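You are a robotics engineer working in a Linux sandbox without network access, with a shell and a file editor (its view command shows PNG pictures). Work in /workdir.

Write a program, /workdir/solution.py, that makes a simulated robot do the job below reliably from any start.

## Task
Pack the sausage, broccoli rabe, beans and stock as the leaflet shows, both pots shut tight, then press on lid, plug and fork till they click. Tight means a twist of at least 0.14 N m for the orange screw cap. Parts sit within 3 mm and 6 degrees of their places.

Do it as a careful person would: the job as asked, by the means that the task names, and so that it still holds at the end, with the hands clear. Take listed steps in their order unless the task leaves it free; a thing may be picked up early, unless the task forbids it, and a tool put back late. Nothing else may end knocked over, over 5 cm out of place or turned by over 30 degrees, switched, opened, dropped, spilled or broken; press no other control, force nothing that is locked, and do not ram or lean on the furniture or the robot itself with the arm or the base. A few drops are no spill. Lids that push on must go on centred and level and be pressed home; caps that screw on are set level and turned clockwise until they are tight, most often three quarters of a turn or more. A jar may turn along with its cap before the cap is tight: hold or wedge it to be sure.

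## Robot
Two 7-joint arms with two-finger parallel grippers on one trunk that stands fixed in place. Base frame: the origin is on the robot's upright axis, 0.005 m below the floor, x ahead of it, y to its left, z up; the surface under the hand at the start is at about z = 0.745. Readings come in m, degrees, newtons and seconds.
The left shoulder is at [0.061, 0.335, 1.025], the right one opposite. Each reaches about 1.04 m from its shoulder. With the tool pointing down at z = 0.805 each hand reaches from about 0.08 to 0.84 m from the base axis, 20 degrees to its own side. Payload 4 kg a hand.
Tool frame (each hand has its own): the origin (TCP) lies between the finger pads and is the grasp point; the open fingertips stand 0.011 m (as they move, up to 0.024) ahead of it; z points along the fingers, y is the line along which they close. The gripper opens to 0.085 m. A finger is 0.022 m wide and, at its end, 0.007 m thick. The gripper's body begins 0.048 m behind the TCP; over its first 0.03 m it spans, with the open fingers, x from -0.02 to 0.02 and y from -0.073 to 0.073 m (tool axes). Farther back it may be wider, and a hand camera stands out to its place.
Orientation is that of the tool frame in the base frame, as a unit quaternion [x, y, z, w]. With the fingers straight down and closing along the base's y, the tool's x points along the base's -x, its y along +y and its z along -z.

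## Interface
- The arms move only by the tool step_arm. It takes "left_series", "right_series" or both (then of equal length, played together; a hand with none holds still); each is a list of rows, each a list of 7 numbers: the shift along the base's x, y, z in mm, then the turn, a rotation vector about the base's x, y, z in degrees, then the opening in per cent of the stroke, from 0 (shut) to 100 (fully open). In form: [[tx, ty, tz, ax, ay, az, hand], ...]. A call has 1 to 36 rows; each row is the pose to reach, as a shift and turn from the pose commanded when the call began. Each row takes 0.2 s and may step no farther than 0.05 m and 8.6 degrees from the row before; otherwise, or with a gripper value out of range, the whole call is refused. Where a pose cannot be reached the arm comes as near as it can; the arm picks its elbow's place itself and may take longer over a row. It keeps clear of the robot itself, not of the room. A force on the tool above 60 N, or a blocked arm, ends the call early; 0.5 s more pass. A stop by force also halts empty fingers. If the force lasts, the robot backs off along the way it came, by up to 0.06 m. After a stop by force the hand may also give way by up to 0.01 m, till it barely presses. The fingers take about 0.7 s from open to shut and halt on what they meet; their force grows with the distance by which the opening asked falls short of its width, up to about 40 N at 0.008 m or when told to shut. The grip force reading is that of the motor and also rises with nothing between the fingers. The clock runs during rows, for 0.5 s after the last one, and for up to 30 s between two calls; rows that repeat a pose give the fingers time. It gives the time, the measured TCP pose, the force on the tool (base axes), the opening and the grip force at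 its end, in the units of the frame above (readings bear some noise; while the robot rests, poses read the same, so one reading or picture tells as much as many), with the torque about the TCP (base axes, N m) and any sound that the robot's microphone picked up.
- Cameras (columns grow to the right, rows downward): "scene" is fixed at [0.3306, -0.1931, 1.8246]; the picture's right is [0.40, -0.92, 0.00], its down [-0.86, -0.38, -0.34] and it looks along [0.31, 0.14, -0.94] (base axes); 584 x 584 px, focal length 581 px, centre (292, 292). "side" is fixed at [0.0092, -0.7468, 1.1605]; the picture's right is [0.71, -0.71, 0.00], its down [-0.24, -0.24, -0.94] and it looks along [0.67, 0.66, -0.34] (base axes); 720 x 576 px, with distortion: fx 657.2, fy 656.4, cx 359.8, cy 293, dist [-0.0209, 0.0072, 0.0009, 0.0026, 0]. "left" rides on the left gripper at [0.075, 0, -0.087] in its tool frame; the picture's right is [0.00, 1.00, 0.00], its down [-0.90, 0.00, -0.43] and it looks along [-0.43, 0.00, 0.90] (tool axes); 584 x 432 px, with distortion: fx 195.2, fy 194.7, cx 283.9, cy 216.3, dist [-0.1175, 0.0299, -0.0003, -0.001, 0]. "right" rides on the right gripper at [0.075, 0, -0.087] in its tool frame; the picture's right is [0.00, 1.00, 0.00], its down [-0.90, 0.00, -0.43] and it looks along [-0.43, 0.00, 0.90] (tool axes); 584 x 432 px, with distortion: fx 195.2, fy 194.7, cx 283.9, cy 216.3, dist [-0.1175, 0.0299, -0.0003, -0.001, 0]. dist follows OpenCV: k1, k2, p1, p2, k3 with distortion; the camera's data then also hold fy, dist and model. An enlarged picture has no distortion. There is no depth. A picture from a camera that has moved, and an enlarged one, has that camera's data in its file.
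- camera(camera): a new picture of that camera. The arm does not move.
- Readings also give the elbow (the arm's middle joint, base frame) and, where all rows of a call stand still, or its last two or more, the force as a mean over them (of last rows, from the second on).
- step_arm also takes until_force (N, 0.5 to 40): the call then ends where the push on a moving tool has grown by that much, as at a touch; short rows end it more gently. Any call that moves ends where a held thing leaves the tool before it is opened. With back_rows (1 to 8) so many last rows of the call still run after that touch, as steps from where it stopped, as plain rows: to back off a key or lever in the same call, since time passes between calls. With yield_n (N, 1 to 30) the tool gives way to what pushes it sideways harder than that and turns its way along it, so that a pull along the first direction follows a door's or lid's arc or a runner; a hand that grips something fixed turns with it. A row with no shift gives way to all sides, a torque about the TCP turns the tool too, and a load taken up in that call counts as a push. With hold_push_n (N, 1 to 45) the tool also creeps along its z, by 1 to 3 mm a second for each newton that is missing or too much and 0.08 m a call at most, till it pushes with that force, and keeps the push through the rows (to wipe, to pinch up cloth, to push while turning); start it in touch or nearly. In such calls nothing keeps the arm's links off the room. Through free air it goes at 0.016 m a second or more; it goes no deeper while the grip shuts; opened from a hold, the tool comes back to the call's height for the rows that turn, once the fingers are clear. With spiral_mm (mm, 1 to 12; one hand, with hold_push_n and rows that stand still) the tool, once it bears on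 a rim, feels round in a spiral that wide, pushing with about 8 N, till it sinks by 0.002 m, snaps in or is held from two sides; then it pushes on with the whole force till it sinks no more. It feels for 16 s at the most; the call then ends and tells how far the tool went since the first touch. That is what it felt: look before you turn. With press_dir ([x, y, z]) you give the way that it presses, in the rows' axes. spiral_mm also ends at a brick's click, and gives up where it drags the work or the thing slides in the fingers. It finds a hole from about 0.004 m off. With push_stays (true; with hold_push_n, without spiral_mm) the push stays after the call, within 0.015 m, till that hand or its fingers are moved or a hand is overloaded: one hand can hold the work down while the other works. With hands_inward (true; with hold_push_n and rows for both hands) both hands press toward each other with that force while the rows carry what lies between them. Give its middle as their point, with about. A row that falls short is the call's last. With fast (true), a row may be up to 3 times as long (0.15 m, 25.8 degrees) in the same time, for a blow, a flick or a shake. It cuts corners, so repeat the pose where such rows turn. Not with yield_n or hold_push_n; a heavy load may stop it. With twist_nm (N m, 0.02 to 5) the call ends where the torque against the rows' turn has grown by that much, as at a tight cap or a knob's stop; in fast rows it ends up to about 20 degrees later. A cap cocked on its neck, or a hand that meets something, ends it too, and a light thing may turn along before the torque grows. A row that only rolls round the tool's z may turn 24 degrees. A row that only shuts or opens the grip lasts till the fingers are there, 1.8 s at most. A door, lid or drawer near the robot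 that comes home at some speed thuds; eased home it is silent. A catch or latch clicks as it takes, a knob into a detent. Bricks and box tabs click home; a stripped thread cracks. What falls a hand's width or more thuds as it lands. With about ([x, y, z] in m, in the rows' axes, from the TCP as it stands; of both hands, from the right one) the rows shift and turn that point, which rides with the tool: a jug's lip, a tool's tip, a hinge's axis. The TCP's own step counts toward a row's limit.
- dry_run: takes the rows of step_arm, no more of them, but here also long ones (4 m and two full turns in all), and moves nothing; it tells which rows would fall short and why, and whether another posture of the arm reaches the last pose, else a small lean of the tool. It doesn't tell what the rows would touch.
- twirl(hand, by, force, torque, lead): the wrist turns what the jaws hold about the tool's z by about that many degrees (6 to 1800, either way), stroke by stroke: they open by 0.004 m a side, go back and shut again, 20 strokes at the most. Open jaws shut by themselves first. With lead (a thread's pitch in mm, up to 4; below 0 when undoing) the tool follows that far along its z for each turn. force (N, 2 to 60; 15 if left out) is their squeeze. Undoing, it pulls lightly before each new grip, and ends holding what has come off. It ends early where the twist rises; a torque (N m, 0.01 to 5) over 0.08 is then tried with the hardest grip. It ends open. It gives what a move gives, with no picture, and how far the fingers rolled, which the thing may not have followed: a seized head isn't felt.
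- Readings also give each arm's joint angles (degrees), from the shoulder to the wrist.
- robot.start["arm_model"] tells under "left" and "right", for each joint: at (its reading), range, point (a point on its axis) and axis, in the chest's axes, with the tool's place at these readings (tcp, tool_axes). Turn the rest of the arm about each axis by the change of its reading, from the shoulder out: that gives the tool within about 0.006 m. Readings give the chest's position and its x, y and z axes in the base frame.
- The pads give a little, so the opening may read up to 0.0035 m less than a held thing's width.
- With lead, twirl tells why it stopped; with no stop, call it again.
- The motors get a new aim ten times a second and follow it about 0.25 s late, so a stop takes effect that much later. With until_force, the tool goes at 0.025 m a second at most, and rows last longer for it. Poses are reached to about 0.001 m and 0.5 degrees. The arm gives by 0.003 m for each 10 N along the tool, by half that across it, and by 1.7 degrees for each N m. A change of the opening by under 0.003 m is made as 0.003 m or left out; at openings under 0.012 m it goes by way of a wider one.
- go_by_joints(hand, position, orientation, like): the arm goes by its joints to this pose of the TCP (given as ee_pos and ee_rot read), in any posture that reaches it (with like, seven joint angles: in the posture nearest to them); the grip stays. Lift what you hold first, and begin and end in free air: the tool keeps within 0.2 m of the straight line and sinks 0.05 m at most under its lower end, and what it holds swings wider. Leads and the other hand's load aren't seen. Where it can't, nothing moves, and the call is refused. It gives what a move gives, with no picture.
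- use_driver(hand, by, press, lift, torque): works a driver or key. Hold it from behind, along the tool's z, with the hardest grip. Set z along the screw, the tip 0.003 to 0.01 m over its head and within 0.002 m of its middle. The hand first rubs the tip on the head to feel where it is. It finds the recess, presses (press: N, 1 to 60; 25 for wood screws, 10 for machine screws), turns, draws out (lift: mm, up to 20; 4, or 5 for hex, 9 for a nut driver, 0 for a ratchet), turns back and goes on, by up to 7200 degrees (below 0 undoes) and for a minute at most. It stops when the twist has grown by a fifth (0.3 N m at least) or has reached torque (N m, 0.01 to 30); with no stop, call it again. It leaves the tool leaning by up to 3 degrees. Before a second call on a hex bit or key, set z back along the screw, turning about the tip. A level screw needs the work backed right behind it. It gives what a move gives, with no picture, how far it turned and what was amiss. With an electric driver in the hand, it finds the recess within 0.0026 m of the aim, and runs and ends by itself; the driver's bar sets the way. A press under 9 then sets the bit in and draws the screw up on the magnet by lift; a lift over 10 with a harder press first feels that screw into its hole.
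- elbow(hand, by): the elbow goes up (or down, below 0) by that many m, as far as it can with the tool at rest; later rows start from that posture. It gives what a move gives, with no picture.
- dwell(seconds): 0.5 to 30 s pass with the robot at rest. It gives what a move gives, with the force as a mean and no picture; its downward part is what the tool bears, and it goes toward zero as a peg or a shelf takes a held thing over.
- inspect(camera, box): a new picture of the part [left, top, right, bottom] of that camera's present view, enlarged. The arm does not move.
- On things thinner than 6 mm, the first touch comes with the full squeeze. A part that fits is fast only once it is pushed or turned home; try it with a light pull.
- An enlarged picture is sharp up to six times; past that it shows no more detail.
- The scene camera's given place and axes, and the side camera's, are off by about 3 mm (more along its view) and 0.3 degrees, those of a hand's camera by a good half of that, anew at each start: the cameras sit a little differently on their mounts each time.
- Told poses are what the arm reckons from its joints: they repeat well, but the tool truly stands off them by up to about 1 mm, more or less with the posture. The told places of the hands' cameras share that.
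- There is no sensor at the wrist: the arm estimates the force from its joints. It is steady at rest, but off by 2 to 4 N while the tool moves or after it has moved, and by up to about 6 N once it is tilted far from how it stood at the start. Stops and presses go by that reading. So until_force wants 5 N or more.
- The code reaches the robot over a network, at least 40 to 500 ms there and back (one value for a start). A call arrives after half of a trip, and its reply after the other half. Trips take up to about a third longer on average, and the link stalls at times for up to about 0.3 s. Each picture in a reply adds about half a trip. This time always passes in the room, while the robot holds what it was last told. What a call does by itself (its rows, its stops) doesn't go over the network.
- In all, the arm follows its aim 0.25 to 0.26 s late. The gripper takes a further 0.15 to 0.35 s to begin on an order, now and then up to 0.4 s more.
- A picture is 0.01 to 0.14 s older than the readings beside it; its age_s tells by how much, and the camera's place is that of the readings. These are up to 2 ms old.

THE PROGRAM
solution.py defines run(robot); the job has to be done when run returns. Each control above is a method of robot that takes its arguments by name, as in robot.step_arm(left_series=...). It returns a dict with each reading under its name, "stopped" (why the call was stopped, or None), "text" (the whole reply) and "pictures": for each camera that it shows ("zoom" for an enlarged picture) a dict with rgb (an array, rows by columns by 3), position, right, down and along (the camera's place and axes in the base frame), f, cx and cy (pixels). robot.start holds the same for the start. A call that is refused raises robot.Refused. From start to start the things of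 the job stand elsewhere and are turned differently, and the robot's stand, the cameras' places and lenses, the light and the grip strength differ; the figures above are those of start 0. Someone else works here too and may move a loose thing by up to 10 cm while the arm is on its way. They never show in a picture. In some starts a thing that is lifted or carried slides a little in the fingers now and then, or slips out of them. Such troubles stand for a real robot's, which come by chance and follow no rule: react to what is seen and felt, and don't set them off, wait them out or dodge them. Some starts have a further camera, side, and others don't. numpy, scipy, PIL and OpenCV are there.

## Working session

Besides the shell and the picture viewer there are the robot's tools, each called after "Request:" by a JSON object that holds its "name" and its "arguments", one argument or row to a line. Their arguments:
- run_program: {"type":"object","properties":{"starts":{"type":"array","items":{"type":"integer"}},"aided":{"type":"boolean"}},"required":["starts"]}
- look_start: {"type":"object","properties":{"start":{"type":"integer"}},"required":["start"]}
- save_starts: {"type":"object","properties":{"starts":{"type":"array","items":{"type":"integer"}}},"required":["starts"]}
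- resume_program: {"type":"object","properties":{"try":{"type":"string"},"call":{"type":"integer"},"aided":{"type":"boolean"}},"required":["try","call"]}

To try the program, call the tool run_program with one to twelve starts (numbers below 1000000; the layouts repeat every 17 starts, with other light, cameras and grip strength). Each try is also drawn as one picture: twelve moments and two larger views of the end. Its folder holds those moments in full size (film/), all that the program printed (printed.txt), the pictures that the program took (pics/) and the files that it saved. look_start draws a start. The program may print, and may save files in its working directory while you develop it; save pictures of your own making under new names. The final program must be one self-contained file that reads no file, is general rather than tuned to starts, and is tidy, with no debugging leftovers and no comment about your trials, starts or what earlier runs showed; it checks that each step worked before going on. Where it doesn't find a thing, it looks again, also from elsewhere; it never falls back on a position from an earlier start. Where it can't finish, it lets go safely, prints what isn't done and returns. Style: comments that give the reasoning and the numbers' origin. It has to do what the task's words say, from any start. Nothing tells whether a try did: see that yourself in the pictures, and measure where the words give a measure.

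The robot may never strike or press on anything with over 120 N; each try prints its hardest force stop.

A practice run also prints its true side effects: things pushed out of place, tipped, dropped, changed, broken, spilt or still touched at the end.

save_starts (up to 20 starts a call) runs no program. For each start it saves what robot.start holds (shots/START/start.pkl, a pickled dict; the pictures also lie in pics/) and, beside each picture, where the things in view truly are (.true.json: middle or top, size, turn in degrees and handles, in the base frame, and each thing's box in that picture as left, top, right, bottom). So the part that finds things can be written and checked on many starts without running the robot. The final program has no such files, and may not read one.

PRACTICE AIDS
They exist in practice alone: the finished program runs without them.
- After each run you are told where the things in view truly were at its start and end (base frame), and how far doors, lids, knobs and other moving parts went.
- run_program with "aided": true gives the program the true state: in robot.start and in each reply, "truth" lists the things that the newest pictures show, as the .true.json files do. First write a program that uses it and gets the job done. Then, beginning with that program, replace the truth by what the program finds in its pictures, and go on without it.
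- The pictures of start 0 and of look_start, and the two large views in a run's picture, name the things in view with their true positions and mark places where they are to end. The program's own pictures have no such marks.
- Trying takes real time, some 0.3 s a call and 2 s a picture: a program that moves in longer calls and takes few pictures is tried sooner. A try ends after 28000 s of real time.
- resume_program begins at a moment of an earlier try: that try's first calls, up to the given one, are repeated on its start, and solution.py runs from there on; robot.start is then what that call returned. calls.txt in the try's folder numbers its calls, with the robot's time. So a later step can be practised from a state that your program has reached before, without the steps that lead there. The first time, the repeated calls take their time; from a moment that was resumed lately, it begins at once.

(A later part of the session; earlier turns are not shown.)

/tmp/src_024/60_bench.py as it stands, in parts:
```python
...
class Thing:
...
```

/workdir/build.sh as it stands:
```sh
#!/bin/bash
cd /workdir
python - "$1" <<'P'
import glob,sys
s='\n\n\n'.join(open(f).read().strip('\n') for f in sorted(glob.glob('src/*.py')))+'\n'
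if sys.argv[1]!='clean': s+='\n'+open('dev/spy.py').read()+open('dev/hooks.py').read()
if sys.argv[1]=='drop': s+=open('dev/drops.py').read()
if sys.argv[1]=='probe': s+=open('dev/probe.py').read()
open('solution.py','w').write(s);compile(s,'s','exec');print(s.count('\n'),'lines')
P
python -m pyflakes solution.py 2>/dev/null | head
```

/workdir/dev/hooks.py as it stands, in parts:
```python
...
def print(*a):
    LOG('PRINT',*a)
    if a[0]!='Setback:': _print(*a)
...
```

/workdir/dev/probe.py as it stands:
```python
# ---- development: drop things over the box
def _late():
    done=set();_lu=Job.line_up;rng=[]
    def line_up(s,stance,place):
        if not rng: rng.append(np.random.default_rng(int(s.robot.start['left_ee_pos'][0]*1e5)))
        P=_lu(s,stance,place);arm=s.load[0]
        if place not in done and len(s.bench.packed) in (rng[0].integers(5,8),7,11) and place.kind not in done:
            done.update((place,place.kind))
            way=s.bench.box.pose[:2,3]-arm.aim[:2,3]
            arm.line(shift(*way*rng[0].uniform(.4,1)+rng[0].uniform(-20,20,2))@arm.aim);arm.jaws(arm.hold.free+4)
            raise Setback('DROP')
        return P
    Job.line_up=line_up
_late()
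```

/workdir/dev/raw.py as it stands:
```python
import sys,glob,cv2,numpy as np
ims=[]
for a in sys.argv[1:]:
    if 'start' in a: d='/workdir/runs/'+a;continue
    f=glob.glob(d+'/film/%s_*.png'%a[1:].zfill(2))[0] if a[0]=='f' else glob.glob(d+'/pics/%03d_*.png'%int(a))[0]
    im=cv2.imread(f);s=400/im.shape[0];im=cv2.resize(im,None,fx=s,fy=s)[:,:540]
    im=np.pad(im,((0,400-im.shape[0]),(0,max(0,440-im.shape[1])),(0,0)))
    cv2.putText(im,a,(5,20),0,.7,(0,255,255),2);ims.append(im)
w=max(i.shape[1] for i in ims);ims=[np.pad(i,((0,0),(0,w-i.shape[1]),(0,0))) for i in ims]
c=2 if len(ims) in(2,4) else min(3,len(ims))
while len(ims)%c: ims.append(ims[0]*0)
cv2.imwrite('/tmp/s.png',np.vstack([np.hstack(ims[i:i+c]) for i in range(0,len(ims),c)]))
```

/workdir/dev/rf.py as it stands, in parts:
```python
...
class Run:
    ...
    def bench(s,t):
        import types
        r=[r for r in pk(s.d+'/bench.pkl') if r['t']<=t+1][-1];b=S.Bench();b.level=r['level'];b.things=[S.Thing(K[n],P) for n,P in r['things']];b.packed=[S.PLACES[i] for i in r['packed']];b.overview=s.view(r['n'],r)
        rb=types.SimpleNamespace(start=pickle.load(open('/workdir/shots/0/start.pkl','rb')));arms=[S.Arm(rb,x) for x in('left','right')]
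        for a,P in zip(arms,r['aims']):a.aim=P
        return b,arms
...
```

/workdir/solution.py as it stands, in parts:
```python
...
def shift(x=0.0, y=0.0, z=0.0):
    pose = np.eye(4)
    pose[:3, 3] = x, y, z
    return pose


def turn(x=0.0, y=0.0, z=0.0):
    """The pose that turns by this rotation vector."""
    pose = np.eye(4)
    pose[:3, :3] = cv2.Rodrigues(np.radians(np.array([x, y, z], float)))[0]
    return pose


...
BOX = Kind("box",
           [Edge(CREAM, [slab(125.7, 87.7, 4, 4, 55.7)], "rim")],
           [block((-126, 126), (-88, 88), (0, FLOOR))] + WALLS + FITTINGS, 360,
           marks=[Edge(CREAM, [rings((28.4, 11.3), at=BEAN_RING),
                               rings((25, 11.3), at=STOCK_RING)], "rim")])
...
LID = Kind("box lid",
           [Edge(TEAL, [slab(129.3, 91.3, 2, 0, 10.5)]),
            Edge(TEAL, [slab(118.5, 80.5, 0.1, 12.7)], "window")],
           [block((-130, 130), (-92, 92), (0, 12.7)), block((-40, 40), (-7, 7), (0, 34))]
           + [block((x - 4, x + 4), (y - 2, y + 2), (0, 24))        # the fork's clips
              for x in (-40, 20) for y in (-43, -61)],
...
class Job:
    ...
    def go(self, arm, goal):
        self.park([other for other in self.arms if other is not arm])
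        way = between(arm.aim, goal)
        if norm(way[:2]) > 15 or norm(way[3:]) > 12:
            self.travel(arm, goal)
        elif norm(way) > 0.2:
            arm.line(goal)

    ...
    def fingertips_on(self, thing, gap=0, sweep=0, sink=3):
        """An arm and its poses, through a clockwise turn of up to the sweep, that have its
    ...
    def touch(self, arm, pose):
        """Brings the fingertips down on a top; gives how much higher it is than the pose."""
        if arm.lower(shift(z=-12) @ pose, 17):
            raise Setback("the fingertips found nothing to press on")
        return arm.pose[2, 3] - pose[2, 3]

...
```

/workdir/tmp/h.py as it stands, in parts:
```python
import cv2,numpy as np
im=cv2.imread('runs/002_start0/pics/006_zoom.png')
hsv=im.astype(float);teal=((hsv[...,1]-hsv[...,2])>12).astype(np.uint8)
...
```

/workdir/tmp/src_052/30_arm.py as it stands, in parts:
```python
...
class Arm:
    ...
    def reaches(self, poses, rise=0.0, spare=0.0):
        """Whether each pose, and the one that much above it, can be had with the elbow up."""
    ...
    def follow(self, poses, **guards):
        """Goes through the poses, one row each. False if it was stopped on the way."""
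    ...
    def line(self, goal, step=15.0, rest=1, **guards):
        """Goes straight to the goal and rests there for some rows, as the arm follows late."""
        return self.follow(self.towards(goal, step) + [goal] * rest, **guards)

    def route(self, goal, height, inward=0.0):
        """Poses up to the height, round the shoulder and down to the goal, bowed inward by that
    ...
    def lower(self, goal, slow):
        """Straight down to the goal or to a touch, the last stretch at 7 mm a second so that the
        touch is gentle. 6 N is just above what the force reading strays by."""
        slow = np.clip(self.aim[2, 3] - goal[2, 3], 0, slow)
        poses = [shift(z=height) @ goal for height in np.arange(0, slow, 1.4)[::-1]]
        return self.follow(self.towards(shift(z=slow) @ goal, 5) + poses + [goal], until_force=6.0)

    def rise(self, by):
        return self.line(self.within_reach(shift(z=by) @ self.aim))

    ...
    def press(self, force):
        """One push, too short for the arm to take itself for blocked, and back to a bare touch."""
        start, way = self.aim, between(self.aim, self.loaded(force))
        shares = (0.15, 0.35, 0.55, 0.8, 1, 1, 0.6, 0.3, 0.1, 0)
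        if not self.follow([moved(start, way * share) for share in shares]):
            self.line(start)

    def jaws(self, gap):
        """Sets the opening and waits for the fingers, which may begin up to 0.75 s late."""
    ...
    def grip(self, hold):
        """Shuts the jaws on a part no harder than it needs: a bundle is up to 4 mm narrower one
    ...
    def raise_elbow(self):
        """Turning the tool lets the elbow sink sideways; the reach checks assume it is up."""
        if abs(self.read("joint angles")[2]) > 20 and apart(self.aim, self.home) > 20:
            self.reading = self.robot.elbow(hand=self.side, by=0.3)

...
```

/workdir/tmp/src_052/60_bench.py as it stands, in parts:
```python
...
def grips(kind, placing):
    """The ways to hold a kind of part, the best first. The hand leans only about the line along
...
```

View /tmp/s.png

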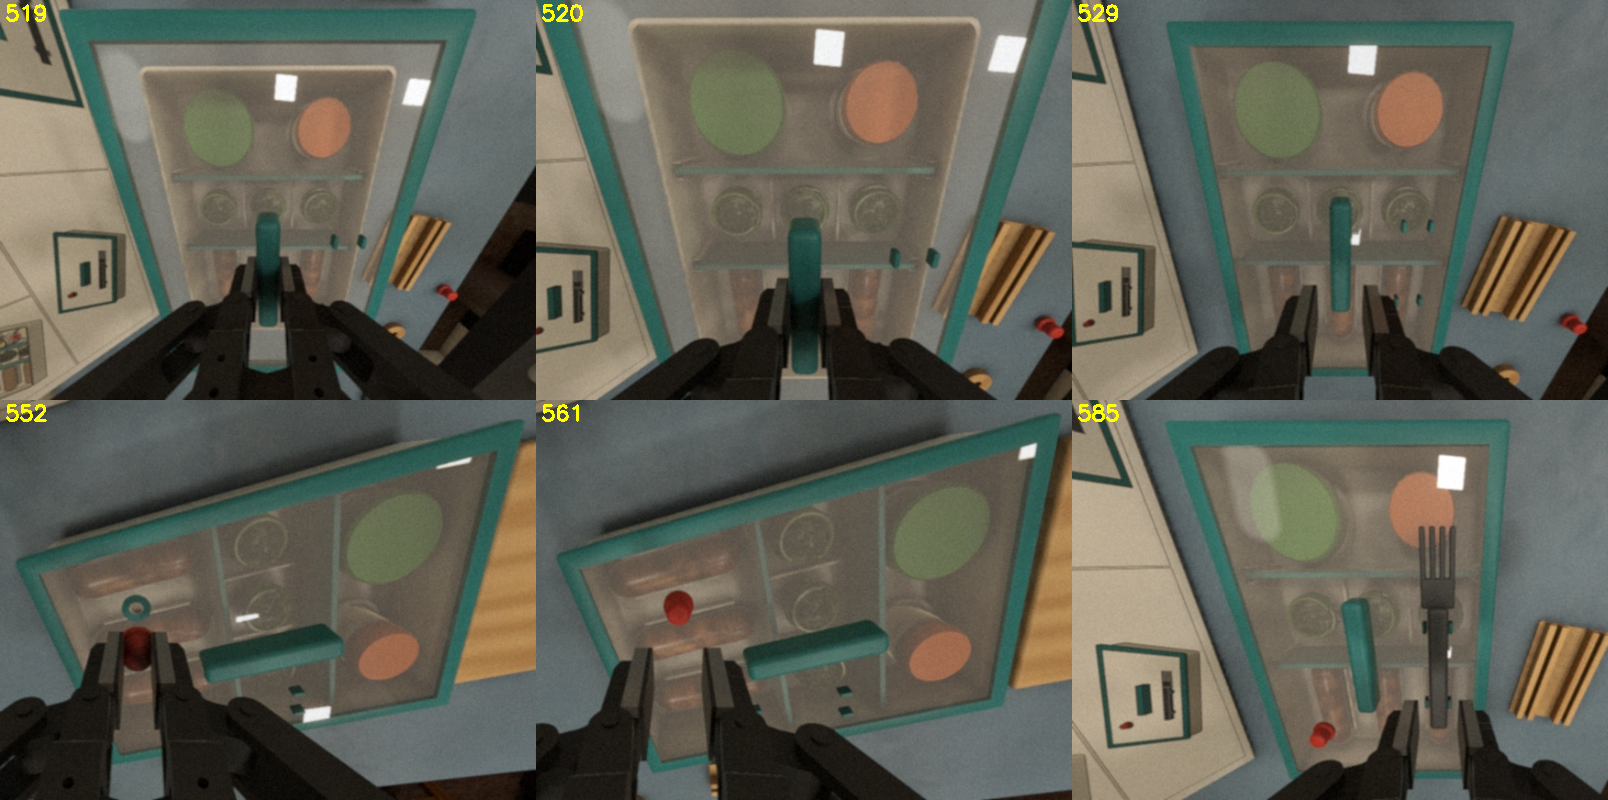

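```bash
cd /workdir && grep -n "    LID: \|^LID_TOP\|^DOWN" src/*.py; sed -n 24,41p src/60_bench.py; sed -n 108,144p src/30_arm.py; cat > dev/pull.py <<'P'


def run(robot):
    job=Job(robot)
    def T(tag):
        t={x['name']:x for x in robot.camera(camera='scene')['truth']+robot.camera(camera='left')['truth']}
        for n in('supper box','box lid','vent plug','travel fork'):
            if n in t: print(tag,n,t[n]['centre'],t[n]['yaw'],t[n]['tilt'],t[n]['size'])
        return t
    t=T('begin');L=t['box lid'];arm=job.arms[0]
    lid=shift(*(np.array(L['centre'])*1000-[0,0,17]))@turn(z=L['yaw'])
    g=[g for g in grips(LID,True) if arm.reaches(lid@g.pose) and arm.reaches(shift(z=60)@lid@g.pose)][0]
    arm.jaws(40);arm.follow(arm.route(shift(z=60)@lid@g.pose,950));arm.raise_elbow();arm.lower(lid@g.pose,3);print(arm.grip(g.hold),arm.force)
    arm.line(shift(z=10)@arm.aim,step=1);print(arm.force,arm.clicks);T('lifted')
    arm.line(shift(z=-10)@arm.aim,step=1);arm.jaws(40);arm.rise(60);T('down')
    thing=Thing(LID,lid);job.bench.things=[Thing(BOX,shift(z=-48)@lid)];job.bench.level=lid[2,3]-48
    arm,poses=job.fingertips_on(thing);arm.jaws(0);job.go(arm,shift(z=12)@poses[0])
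    for f in (44,54):
        print(job.touch(arm,poses[0]));arm.press(f);arm.rise(3);print('clicks',arm.clicks)
    print(job.touch(arm,poses[0]));arm.rise(80);T('pressed')
P
./build.sh clean; cat dev/pull.py >> solution.py
```

```text
src/20_parts.py:278:    LID: [Hold(15.5, 13, 0, 22), Hold(15.5, 79, 60, 85, angle=90, cost=8)],     # by its handle
src/30_arm.py:3:DOWN = turn(x=180)          # fingers straight down, camera toward +x
def grips(kind, placing):
    """The ways to hold a kind of part, the best first. The hand leans only about the line along
    which the jaws close, so that the pads stay flat on the part; it then pivots on the pads' lower
    corner. With the camera underneath it can't lean as far."""
    found = []
    for hold, pitch in itertools.product(HOLDS[kind], (0, -10, 10, -20, 20, -30, 30, -45, 45, -60)):
        corner = np.sign(pitch) * PAD_HALF
        hand = (shift(corner * (1 - abs(pitch) / 65), 0, hold.tip) @ turn(y=pitch) @ DOWN
                @ shift(-corner, 0, -tip_ahead(hold.width)))
        if abs(pitch) <= hold.pitch or not placing:
            found += [Grip(hold, shift(along, hold.aside) @ turn(z=hold.angle + end) @ hand,
                           hold.cost + abs(pitch) / 5 + 2 * ((rank + 1) // 2))
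                      for rank, along in enumerate(hold.shifts)
                      for end in range(0, kind.period or 1, 180)]
    return sorted(found, key=lambda grip: grip.cost)


@lru_cache(maxsize=None)
        cos = (FOREARM ** 2 + span ** 2 - UPPER_ARM ** 2) / (2 * FOREARM * span)
        forearm = cos * along - np.sqrt(1 - cos ** 2) * up / norm(up, axis=-1, keepdims=True)
        return (((spans > SPAN[0] + spare) & (spans < SPAN[1] - spare)).all(0)
                & ((forearm * poses[..., :3, 2]).sum(-1) > np.cos(np.radians(BEND_LIMIT)))
                & (np.abs(self.twist(poses)) < TWIST_LIMIT - spare))

    def within_reach(self, pose):
        """The pose, drawn level toward the shoulder or away from it as far as the arm needs."""
        wrist = self.wrist(pose)
        span = np.clip(norm(wrist), SPAN[0] + 2, SPAN[1] - 2)
        level = np.sqrt(span ** 2 - wrist[2] ** 2)
        return shift(*wrist[:2] * (level / norm(wrist[:2]) - 1)) @ pose

    def follow(self, poses, **guards):
        """Goes through the poses, one row each. False if it was stopped on the way."""
        for first in range(0, len(poses), 24):      # keeps a call's turn under half a circle
            some = poses[first:first + 24]
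            rows = [[*map(float, between(self.aim, pose)), float(self.opening / STROKE * 100)]
                    for pose in some]
            self.reading = self.robot.step_arm(**{f"{self.side}_series": rows}, **guards)
            text = self.reading["text"]
            self.clicks += bool(re.search("^heard.*(snap|click)", text, re.MULTILINE))
            if self.reading["stopped"] or "out of reach" in text:
                self.aim = self.pose
                return False
            self.aim = some[-1]
        return True

    def towards(self, goal, step):
        way = between(self.aim, goal)
        count = int(max(norm(way[:3]) / step, norm(way[3:]) / 7)) + 1
        return [moved(self.aim, way * (row + 1) / count) for row in range(count)]

    def line(self, goal, step=15.0, rest=1, **guards):
        """Goes straight to the goal and rests there for some rows, as the arm follows late."""
        return self.follow(self.towards(goal, step) + [goal] * rest, **guards)

2509 lines
```

Request:
{"name": "resume_program", "arguments": {
  "try": "052_start369",
  "call": 542,
  "aided": true
}}

```text
start 369: the program crashed; ended at 1134 s after 0 calls; force stops 0; side effects: none; picture: runs/053_start369/film.png
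truly, at the start (base frame, m): supper box middle [0.614, 0.155, 0.758], turned -79.0 degrees; divider middle [0.419, 0.167, 0.758], turned 1.0 degrees; divider middle [0.459, 0.167, 0.758], turned 1.0 degrees; browned sausage middle [0.405, -0.19, 0.743], turned -85.0 degrees; broccoli rabe bundle middle [0.465, -0.255, 0.744], turned -178.0 degrees; browned sausage middle [0.732, -0.039, 0.743], turned -83.0 degrees; broccoli rabe bundle middle [0.652, -0.224, 0.756], turned 25.0 degrees; browned sausage middle [0.578, -0.017, 0.743], turned -167.0 degrees; broccoli rabe bundle middle [0.797, -0.185, 0.744], turned -125.0 degrees; white bean pot middle [0.465, -0.042, 0.748], turned 155.0 degrees; chicken stock pot middle [0.369, 0.03, 0.752], turned 81.0 degrees; green pot lid middle [0.446, -0.167, 0.738], turned -72.0 degrees; orange screw cap middle [0.385, -0.087, 0.738], turned 21.0 degrees; box lid middle [0.552, 0.441, 0.747], turned -2.0 degrees; vent plug middle [0.347, 0.214, 0.74], turned 151.0 degrees; travel fork middle [0.358, 0.445, 0.737], turned -80.0 degrees
truly, at the end (base frame, m): supper box middle [0.613, 0.154, 0.758], turned -79.0 degrees; divider middle [0.624, 0.101, 0.757], turned 101.0 degrees; divider middle [0.611, 0.168, 0.757], turned 101.0 degrees; browned sausage middle [0.6, 0.223, 0.747], turned -79.0 degrees; broccoli rabe bundle middle [0.563, 0.125, 0.748], turned -140.0 degrees; browned sausage middle [0.655, 0.233, 0.747], turned -79.0 degrees; broccoli rabe bundle middle [0.618, 0.135, 0.748], turned 84.0 degrees; browned sausage middle [0.548, 0.212, 0.747], turned -79.0 degrees; broccoli rabe bundle middle [0.669, 0.146, 0.748], turned -51.0 degrees; white bean pot middle [0.669, 0.073, 0.752], turned 153.0 degrees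; chicken stock pot middle [0.588, 0.058, 0.756], turned 3.0 degrees; green pot lid middle [0.669, 0.073, 0.768], turned -74.0 degrees; orange screw cap middle [0.588, 0.058, 0.775], turned -143.0 degrees; box lid middle [0.613, 0.153, 0.797], turned -80.0 degrees; vent plug middle [0.645, 0.23, 0.798], turned 171.0 degrees; travel fork middle [0.564, 0.134, 0.798], turned -79.0 degrees
Traceback (most recent call last):
  File "solution.py", line 2513, in run
    job=Job(robot)
  File "solution.py", line 1746, in __init__
    self.eyes = {arm: Camera(robot, arm.side, arm) for arm in self.arms}
                      ~~~~~~^^^^^^^^^^^^^^^^^^^^^^
  File "solution.py", line 829, in __init__
    self.lens = robot.start["pictures"][name]
                ~~~~~~~~~~~~~~~~~~~~~~~^^^^^^
KeyError: 'left'
```

```bash
cd /workdir && sed -i "s/^    job=Job(robot)$/    robot.start['pictures']={n:robot.camera(camera=n)['pictures'][n] for n in('scene','left','right')};job=Job(robot)/" dev/pull.py && ./build.sh clean; cat dev/pull.py >> solution.py
```

```text
2509 lines
```

Request:
{"name": "resume_program", "arguments": {
  "try": "052_start369",
  "call": 542,
  "aided": true
}}

```text
start 369: the program ran to its end; ended at 1197 s after 33 calls; force stops 0; side effects: none; picture: runs/054_start369/film.png
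truly, at the start (base frame, m): supper box middle [0.614, 0.155, 0.758], turned -79.0 degrees; divider middle [0.419, 0.167, 0.758], turned 1.0 degrees; divider middle [0.459, 0.167, 0.758], turned 1.0 degrees; browned sausage middle [0.405, -0.19, 0.743], turned -85.0 degrees; broccoli rabe bundle middle [0.465, -0.255, 0.744], turned -178.0 degrees; browned sausage middle [0.732, -0.039, 0.743], turned -83.0 degrees; broccoli rabe bundle middle [0.652, -0.224, 0.756], turned 25.0 degrees; browned sausage middle [0.578, -0.017, 0.743], turned -167.0 degrees; broccoli rabe bundle middle [0.797, -0.185, 0.744], turned -125.0 degrees; white bean pot middle [0.465, -0.042, 0.748], turned 155.0 degrees; chicken stock pot middle [0.369, 0.03, 0.752], turned 81.0 degrees; green pot lid middle [0.446, -0.167, 0.738], turned -72.0 degrees; orange screw cap middle [0.385, -0.087, 0.738], turned 21.0 degrees; box lid middle [0.552, 0.441, 0.747], turned -2.0 degrees; vent plug middle [0.347, 0.214, 0.74], turned 151.0 degrees; travel fork middle [0.358, 0.445, 0.737], turned -80.0 degrees
truly, at the end (base frame, m): supper box middle [0.614, 0.154, 0.758], turned -80.0 degrees; divider middle [0.623, 0.101, 0.757], turned 100.0 degrees; divider middle [0.612, 0.169, 0.757], turned 100.0 degrees; browned sausage middle [0.601, 0.223, 0.747], turned -80.0 degrees; broccoli rabe bundle middle [0.563, 0.125, 0.748], turned -140.0 degrees; browned sausage middle [0.655, 0.233, 0.747], turned -80.0 degrees; broccoli rabe bundle middle [0.618, 0.135, 0.748], turned 83.0 degrees; browned sausage middle [0.548, 0.213, 0.747], turned -80.0 degrees; broccoli rabe bundle middle [0.67, 0.145, 0.748], turned -52.0 degrees; chicken stock pot middle [0.587, 0.059, 0.756], turned 3.0 degrees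; green pot lid middle [0.668, 0.073, 0.768], turned -75.0 degrees; orange screw cap middle [0.587, 0.059, 0.775], turned -144.0 degrees; box lid middle [0.614, 0.153, 0.797], turned -80.0 degrees; vent plug middle [0.646, 0.23, 0.798], turned 170.0 degrees; travel fork middle [0.564, 0.135, 0.798], turned -80.0 degrees; divider rest middle [0.438, 0.167, 0.739], turned -90.0 degrees
begin supper box [0.613, 0.154, 0.758] -79.0 0 [0.252, 0.176, 0.056]
begin box lid [0.613, 0.153, 0.797] -80.0 0 [0.259, 0.183, 0.034]
begin vent plug [0.645, 0.23, 0.798] 171.0 0 [0.018, 0.018, 0.02]
begin travel fork [0.564, 0.134, 0.798] -79.0 0 [0.14, 0.022, 0.013]
True [0.1 1.7 0.6]
[-0.1  2.4 -9.8] 0
lifted supper box [0.613, 0.154, 0.768] -80.0 0 [0.252, 0.176, 0.056]
lifted box lid [0.613, 0.154, 0.806] -80.0 0 [0.259, 0.183, 0.034]
lifted vent plug [0.645, 0.231, 0.808] 170.0 0 [0.018, 0.018, 0.02]
lifted travel fork [0.563, 0.135, 0.807] -80.0 0 [0.14, 0.022, 0.013]
down supper box [0.614, 0.154, 0.758] -80.0 0 [0.252, 0.176, 0.056]
down box lid [0.614, 0.153, 0.797] -80.0 0 [0.259, 0.183, 0.034]
down vent plug [0.646, 0.23, 0.798] 170.0 0 [0.018, 0.018, 0.02]
down travel fork [0.564, 0.135, 0.798] -80.0 0 [0.14, 0.022, 0.013]
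-0.7167807552993963
clicks 0
-0.5167807552993509
clicks 0
-0.7167807552993963
pressed supper box [0.614, 0.154, 0.758] -80.0 0 [0.252, 0.176, 0.056]
pressed box lid [0.614, 0.153, 0.797] -80.0 0 [0.259, 0.183, 0.034]
pressed vent plug [0.646, 0.23, 0.798] 170.0 0 [0.018, 0.018, 0.02]
pressed travel fork [0.564, 0.135, 0.798] -80.0 0 [0.14, 0.022, 0.013]
```

```bash
cd /workdir && ./build.sh clean; awk 'NR>1{d=$2-p} {p=$2} $1>335 && $1<440 {printf "%s:%.1f:%s ", $1,d,substr($4,1,1)}' runs/052_start366/calls.txt; echo; echo; awk 'NR>1{d=$2-p} {p=$2} $1>150 {printf "%s:%.1f:%s ", $1,d,substr($4,1,1)}' runs/052_start368/calls.txt; echo; ls runs/052_start368/pics | grep png | tail -70 | sed 's/_zoom.png//' | tr '\n' ' '; cd dev; grep -n "tighten" ../runs/040_start327/log.txt | cut -c1-150; cat lg.sh
```

```text
2509 lines
336:2.5:s 337:1.3:s 338:4.9:s 339:1.0:s 340:0.9:s 341:5.0:s 342:2.7:s 343:1.3:s 344:4.9:s 345:1.0:s 346:0.9:s 347:5.0:s 348:2.8:s 349:1.2:s 350:5.0:s 351:1.0:s 352:0.9:s 353:5.0:s 354:2.7:s 355:2.4:s 356:1.8:s 357:1.3:s 358:0.9:s 359:1.4:s 360:2.6:s 361:2.2:s 362:1.6:s 363:0.8:s 364:0.9:s 365:1.2:s 366:2.6:s 367:2.1:s 368:1.4:s 369:0.9:s 370:0.8:s 371:1.1:s 372:2.4:s 373:2.4:s 374:1.2:s 375:0.8:s 376:0.9:s 377:0.9:s 378:2.4:s 379:2.2:s 380:1.5:s 381:0.8:s 382:0.9:s 383:1.2:s 384:2.6:s 385:2.1:s 386:1.8:s 387:0.9:s 388:0.9:s 389:1.6:s 390:1.9:s 391:1.8:s 392:1.9:s 393:4.9:s 394:0.2:i 395:1.1:s 396:3.3:s 397:0.2:i 398:1.7:s 399:1.9:s 400:0.9:s 401:3.8:s 402:0.2:i 403:0.2:i 404:1.5:s 405:4.2:s 406:1.7:s 407:1.2:s 408:0.9:s 409:1.6:s 410:1.9:s 411:0.2:i 412:0.2:i 413:1.8:s 414:3.7:s 415:0.1:i 416:1.9:s 417:1.1:s 418:3.2:s 419:0.2:i 420:1.8:s 421:1.9:s 422:0.8:s 423:5.3:s 424:1.1:e 425:0.2:i 426:0.3:i 427:1.2:s 428:3.3:s 429:1.4:s 430:0.2:i 431:0.3:i 432:0.9:s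 433:3.8:s 434:1.5:s 435:0.1:i 436:0.3:i 437:0.9:s 438:3.3:s 439:1.5:s 

151:4.5:s 152:0.2:i 153:1.6:s 154:0.9:s 155:1.2:s 156:3.3:s 157:0.2:i 158:1.9:s 159:2.2:s 160:0.9:s 161:2.8:s 162:1.1:s 163:0.3:i 164:2.3:s 165:4.3:s 166:1.5:e 167:0.3:i 168:5.7:s 169:3.4:s 170:1.6:g 171:0.3:c 172:0.8:i 173:6.0:s 174:2.5:s 175:1.4:e 176:0.3:i 177:2.2:s 178:1.1:e 179:0.2:i 180:29.0:s 181:2.4:s 182:0.9:s 183:4.9:s 184:1.9:s 185:2.9:s 186:2.7:s 187:2.3:s 188:2.2:s 189:0.2:i 190:2.2:s 191:0.3:i 192:25.1:s 193:2.2:s 194:0.9:s 195:5.0:s 196:1.2:s 197:1.7:s 198:2.0:s 199:2.3:s 200:1.9:s 201:0.3:i 202:2.2:s 203:0.3:i 204:23.8:s 205:2.5:s 206:1.0:s 207:4.9:s 208:1.1:s 209:1.6:s 210:1.9:s 211:2.1:s 212:1.9:s 213:0.3:i 214:2.2:s 215:0.3:i 216:25.1:s 217:2.1:s 218:0.9:s 219:5.0:s 220:1.2:s 221:1.7:s 222:1.9:s 223:2.3:s 224:2.0:s 225:0.2:i 226:2.2:s 227:0.3:i 228:25.5:s 229:2.5:s 230:1.0:s 231:5.1:s 232:1.1:s 233:1.8:s 234:1.9:s 235:2.3:s 236:1.9:s 237:0.2:i 238:2.3:s 239:0.2:i 240:23.7:s 241:2.3:s 242:0.9:s 243:5.1:s 244:1.2:s 245:1.7:s 246:1.9:s 247:2.2:s 248:1.9:s 249:0.2:i 250:2.2:s 251:0.3:i 252:24.9:s 253:2.3:s 254:1.0:s 255:5.1:s 256:1.1:s 257:1.6:s 258:1.9:s 259:2.3:s 260:2.0:s 261:0.2:i 262:2.3:s 263:0.2:i 264:23.1:s 265:2.5:s 266:0.9:s 267:5.2:s 268:1.1:s 269:1.6:s 270:1.9:s 271:2.7:s 272:1.9:s 273:0.3:i 274:2.2:s 275:0.2:i 276:24.3:s 277:2.4:s 278:0.9:s 279:5.1:s 280:1.1:s 281:1.8:s 282:2.0:s 283:2.1:s 284:1.9:s 285:0.2:i 286:2.3:s 287:0.2:i 288:27.0:s 289:2.5:s 290:1.5:g 
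052 053 054 055 057 058 059 060 061 062 064 065 066 067 069 070 071 072 074 075 081 086 094 095 102 103 107 111 119 120 127 128 132 137 144 145 152 153 162 166 172 173 180 181 184 190 196 201 205_scene.png 206 210 213 225 227 238 240 251 253 264 266 277 279 290 292 303 305 316 318 329 331 489:  649 tighten ('chick', [89.0, -44.0, 26.0], -110.0) ('orang', [89.0, -44.0, 48.0], -11.0)
508:  751   tighten -> ('chick', [89.0, -44.0, 26.0], -175.0) ('orang', [89.0, -44.0, 45.0], -157.0)
#!/bin/bash
# lg.sh RUN [from [to [fit]]]
awk -v a=${2:-0} -v b=${3:-99999} '$1>=a && $1<=b || $1!~/^[0-9]+$/' /workdir/runs/$1/log.txt | grep -v "survey\|elbow \[\|let_go\|fill$\|seat$\|line_up\|choose cpu\|recover$\|fit plug.*99/" | { [ -n "$4" ] && cat || grep -v "^ *[0-9]* *fit "; } | sed 's/, / /g; s/ yaw -\?0 / /; s/-\?\b0\.0\b/0/g; s/  */ /g' | cut -c1-140
```

```bash
cd /workdir/dev && python raw.py 052_start368 205 210 213 225 240 329; sed -n 489,508p ../runs/040_start327/log.txt | cut -c1-220; grep -n "SAUSAGE" ../src/20_parts.py; sed -n 248,378p ../src/60_bench.py; sed -n 255,277p ../src/20_parts.py
```

```text
  649 tighten ('chick', [89.0, -44.0, 26.0], -110.0) ('orang', [89.0, -44.0, 48.0], -11.0)
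  661   lower -> False [-0.1, 0.3, 11.9, -0.1, 0.2, 0.2] F [1.2, -0.1, 2.6] gap 18.5
  661   touch -> -0.08 [('chick', [89.0, -44.0, 26.0], -110.0), ('orang', [89.0, -44.0, 48.0], -11.0)]
  677   lower -> False [0.5, -0.3, 11.0, 0.2, -0.0, 0.0] F [1.2, -0.6, 0.5] gap 18.5
  677   touch -> -1.0 [('chick', [89.0, -42.0, 26.0], -115.0), ('orang', [89.0, -42.0, 47.0], -158.0)]
  693   lower -> False [-0.4, 0.3, 10.7, -0.3, -0.2, -0.1] F [0.9, -0.8, 2.1] gap 18.5
  693   touch -> -1.3 [('chick', [90.0, -42.0, 26.0], -115.0), ('orang', [90.0, -42.0, 46.0], 55.0)]
  709   lower -> False [0.5, -0.6, 10.9, 0.1, 0.2, 0.2] F [0.7, -0.9, 1.7] gap 18.5
  709   touch -> -1.1 [('chick', [88.0, -43.0, 26.0], -126.0), ('orang', [88.0, -43.0, 45.0], -87.0)]
  712    #398 step_arm ['stopped in row 2 (left hand): the torque grew by the amount asked']
  718   lower -> False [-0.3, -0.8, 12.1, 0.0, 0.2, 0.0] F [0.5, 0.4, 0.0] gap 18.0
  718   touch -> 0.1 [('chick', [89.0, -43.0, 26.0], -124.0), ('orang', [89.0, -43.0, 45.0], -92.0)]
  723    #405 step_arm ['stopped in row 6 (left hand): the held thing left the tool']
  729   lower -> False [-0.2, 0.1, 12.0, 0.1, 0.2, -0.3] F [0.2, 0.1, 1.7] gap 17.6
  729   touch -> 0.0 [('chick', [88.0, -44.0, 26.0], -133.0), ('orang', [88.0, -44.0, 45.0], -115.0)]
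  734    #412 step_arm ['stopped in row 6 (left hand): the held thing left the tool']
  740   lower -> False [-0.0, 0.8, 11.8, 0.1, 0.1, -0.3] F [0.8, -0.8, 0.0] gap 17.6
  740   touch -> -0.2 [('chick', [88.0, -44.0, 26.0], -161.0), ('orang', [88.0, -44.0, 45.0], -143.0)]
  744    #419 step_arm ['stopped in row 4 (left hand): the held thing left the tool']
  751   tighten -> ('chick', [89.0, -44.0, 26.0], -175.0) ('orang', [89.0, -44.0, 45.0], -157.0)
157:SAUSAGE = Kind("sausage", [Edge(BROWN, [capsule(13.1, 47.8) + [0, 0, 12.5]])],
222:FOOD = (SAUSAGE, BUNDLE)
268:    SAUSAGE: [Hold(tip, 24, 22, 29, (0, -12, 12, -24, 24), drops=(0, 3, 5, 7, 10, 14), cost=cost)
315:    [Place(SAUSAGE, shift(-70, lane, FLOOR)) for lane in LANES],
    def room(self, tool, gap, others):
        """The hand's clearance. The table may come close, as its height is well known."""
        points = apply(tool, hand_points(round(gap)))
        return -99 if points[:, 2].min() < self.level + 0.7 else self.clearance(points, others)

    def stance(self, arm, kind, grip, pose, others, leaving, spare):
        """(cost, stance) of the best way to have the part at a pose in this grip, or None.
        To take a part the jaws want more room, as its spot is less sure than its place."""
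        hold, best = grip.hold, None
        gap = min(hold.free + (0 if leaving else 2), STROKE)
        sweeps = (0, -CAP_START / 2, -CAP_START) if leaving and kind is CAP else (0,)
        others = [other for other in others
                  if apart(other.pose, pose) < 170 + norm(other.kind.bounds[1][:2])]
        if not kind.period and tilt(pose) > 3:      # of a tipped one, start with its y level
            pose = pose @ turn(z=heading(pose[2, :2]))
        if kind is FALLEN[DIVIDER] and abs(pose[2, 1]) < 0.6:
            # Up to that slope, level jaws get it by its edges, at the height of the lower one.
            pose = shift(z=-23 * abs(pose[2, 1])) @ pose @ turn(x=-heading(pose[2, [2, 1]]))
            pose[2, 3] += max(self.level - apply(pose, kind.shell)[:, 2].min(), 0)
        costs, turns = symmetries(kind, leaving)
        if kind.upright and tilt(pose @ kind.rest) < 1:     # it is being stood up
            costs, turns = symmetries(kind.upright, False)
            turns = kind.rest @ turns @ inv(kind.rest)
        tools = np.array([pose @ turns @ turn(z=sweep) @ grip.pose for sweep in sweeps])
        costs = (costs + np.abs(arm.twist(tools[0])) / 60
                 + np.maximum(norm(arm.wrist(tools[0]), axis=1) - 600, 0) / 60)
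        if apart(arm.aim, pose) < 60:       # a hand that is there already should not swing round
            cos = (np.einsum("nij,ij->n", tools[0][:, :3, :3], arm.aim[:3, :3]) - 1) / 2
            costs = costs + np.minimum(np.degrees(np.arccos(np.clip(cos, -1, 1))) / 10, 4)
        for index in sorted(np.flatnonzero(arm.reaches(tools, HOVER, spare).all(0)),
                            key=costs.item):
            for drop in hold.drops if leaving else (0,):
                cost = costs[index] + drop / 2
                if best and cost >= best[0]:
                    break
                room = min(self.room(shift(z=drop) @ tool, gap, others) for tool in tools[:, index])
                cost += max((2 if leaving else 7) - room, 0)
                if room > 0.3 and (not best or cost < best[0]) and self.room(
                        tools[0, index], hold.width, [] if leaving else others) > -0.5:
                    best = cost, shift(z=drop) @ pose @ turns[index]
        return best

    def plan(self, arms, thing, goal, placing, spare=6.0):
        """The best plan to bring a thing to a pose in one grip, or None."""
        others, best = self.others(thing), None
        for grip, arm in itertools.product(grips(thing.kind, placing), arms):
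            if best and grip.cost >= best.cost:
                break
            take = self.stance(arm, thing.kind, grip, thing.pose, others, False, spare)
            leave = take and self.stance(arm, thing.kind, grip, goal, others, True, spare / 2)
            if leave and (not best or grip.cost + take[0] + leave[0] < best.cost):
                best = Plan(grip.cost + take[0] + leave[0], arm, grip, take[1], leave[1], goal)
        return best

    def bare(self, kind, pose):
        """Whether the scene picture shows table, board or a known part all round a thing's foot."""
        view = self.overview
        foot = apply(pose, kind.shell[::4] * (1 + 8 / kind.bounds[1] * [1, 1, 0]))
        tones = view.tones(view.colours(foot[None]))[0]
        ground = np.maximum(WOOD.match(tones) * (foot[:, 2] > self.level + 6), BLUE.match(tones))
        return ((ground > 0.3) | view.under(view.covered, view.pixels(foot))).mean() > 0.95

    def spots(self, thing, kind):
        """(clearance, pose) for the free spots to set a thing down, on the table or the board."""
        if kind is LID:       # too large for those, but it lies well across the open box
            return [(30, self.box.pose @ shift(z=RIM) @ turn(z=angle))
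                    for angle in (-45, 45, -90, 90, -135, 135)]
        if kind is DIVIDER:   # it stands nowhere but in its rack
            return [(30, rack.pose @ slot) for rack in self.all(RACK) for slot in IN_RACK
                    if all(apart(rack.pose @ slot, other.pose) > 15
                           for other in self.all(DIVIDER) if other is not thing)]
        others, found = self.others(thing), []
        for x, y, angle in grid(range(250, 800, 25), range(-550, 551, 25),
                                range(0, min(kind.period, 180) or 1, 45)):
            pose = shift(x, y, self.level) @ turn(z=angle + heading(thing.pose[:3, 0]))
            boards = [board for board in self.all(BOARD) if (np.abs(apply(
                inv(board.pose) @ pose, kind.shell)) < BOARD.bounds[1] - 8)[:, :2].all()]
            pose = shift(z=BOARD.height * len(boards)) @ pose
            room = self.bare(kind, pose) and self.clearance(
                apply(pose, kind.shell), [other for other in others if other not in boards])
            if room > 10:
                found += [(room, pose @ turn(z=end)) for end in range(0, kind.period or 1, 180)]
        return found

    def refuge(self, arm, thing, grip):
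        """Where a held thing can be put down: where it was taken, else on the nearest free spot.
        A divider would fall over anywhere but in its rack."""
        spots = sorted((spot for _, spot in self.spots(thing, thing.kind)),
                       key=lambda spot: apart(spot, thing.pose))
        ways = (self.stance(arm, thing.kind, grip, pose, self.others(thing), True, 0)
                for pose in [thing.pose] * (thing.kind is not DIVIDER) + spots[:60])
        return next(filter(None, ways), (0, thing.pose))[1]

    def relay(self, arms, thing, goal):
        """A plan that brings a thing to a free spot from which it can go on to its goal: for
        the other hand to take it, or for a new grip. A fallen part is stood up there, the hand
        leaning one way to take it and the other to leave it; failing that, it is laid down so
        that it can be. The lid may have to be turned round by stages. A good spot is at half an
        arm's length, with room round it, and well in from the table's edge."""
        def awkward(spot):
            (room, pose), view = spot, self.overview
            inside = view.under(view.table, view.pixels(apply(pose, rings((200, 0))))).mean()
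            return max(abs(nearest(arms, end).polar(pose)[1] - 500)
                       for end in (thing.pose, goal)) - 8 * room - 600 * inside

        def by_way_of(kind, onward):
            spots = [pose for _, pose in sorted(self.spots(thing, kind), key=awkward)]
            plans = []
            for spot in spots[:12] + spots[12::len(spots) // 80 * 2 + 1]:
                then = onward(Thing(kind, spot))
                first = then and self.plan(
                    arms, thing, spot if kind is thing.kind else spot @ inv(thing.kind.rest), False)
                if first:
                    first.cost += then.cost + 6
                    plans.append(first)
                    if len(plans) == 4:
                        break
            return min(plans, key=lambda plan: plan.cost, default=None)

        rest, kind = self.without(thing), thing.kind
        if kind in PASSED:
            return by_way_of(kind, lambda part: rest.plan_hand_over(arms, part, goal))
        plan = by_way_of(kind.part, lambda part: rest.plan(arms, part, goal, True, 12))
        if not plan and kind.upright:
            return by_way_of(kind, lambda part: rest.plan(arms, part, part.pose @ inv(kind.rest),
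                                                          False, 25))
        if not plan and kind is LID:
            return next(filter(None, (self.plan(arms, thing, spot, False)
                                      for _, spot in self.spots(thing, LID))), None)
        return plan

    free: float             # the least opening that lets it go
    shifts: tuple = (0,)    # where along the pads the part may be taken, the best first
    pitch: float = 45       # how far the hand may lean when it puts the part in its place
    drops: tuple = (0,)     # from how high it may be let go, where the fingers lack room
    aside: float = 0        # how far off the part's middle the jaws meet
    angle: float = 0        # the pads' turn from the part's length
    feel: float = 0         # how much deeper the fingers go if they meet no ground
    cost: float = 0


HOLDS = {
    DIVIDER: [Hold(tip, 3, 0, 12, (0, -25, 25), cost=cost) for tip, cost in ((26, 0), (36, 12))],
    # Right beside the board a sausage can only be taken at half its height.
    SAUSAGE: [Hold(tip, 24, 22, 29, (0, -12, 12, -24, 24), drops=(0, 3, 5, 7, 10, 14), cost=cost)
              for tip, cost in ((7, 0), (13, 12))],
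    # Above the box's ribs a bundle is 35 to 38 mm wide. Jaws that barely reach it chatter on it.
    # In a corner only its top stem may be within reach.
    BUNDLE: [Hold(15, 37.5, 33.5, 42, drops=(0, 2, 4, 7)),
             Hold(21.5, 35, 31, 40, drops=(0, 2, 4), cost=30)],
    BEANS: [Hold(24, 50, 46, 55, pitch=30)],
    STOCK: [Hold(33, 34, 29, 41, pitch=30)],
    POT_LID: [Hold(tip, 57, 52, 61, pitch=30, cost=cost) for tip, cost in ((3, 0), (11.3, 30))],
    CAP: [Hold(tip, 41.5, 35, 46, pitch=20, cost=cost) for tip, cost in ((3, 0), (9, 30))],
```

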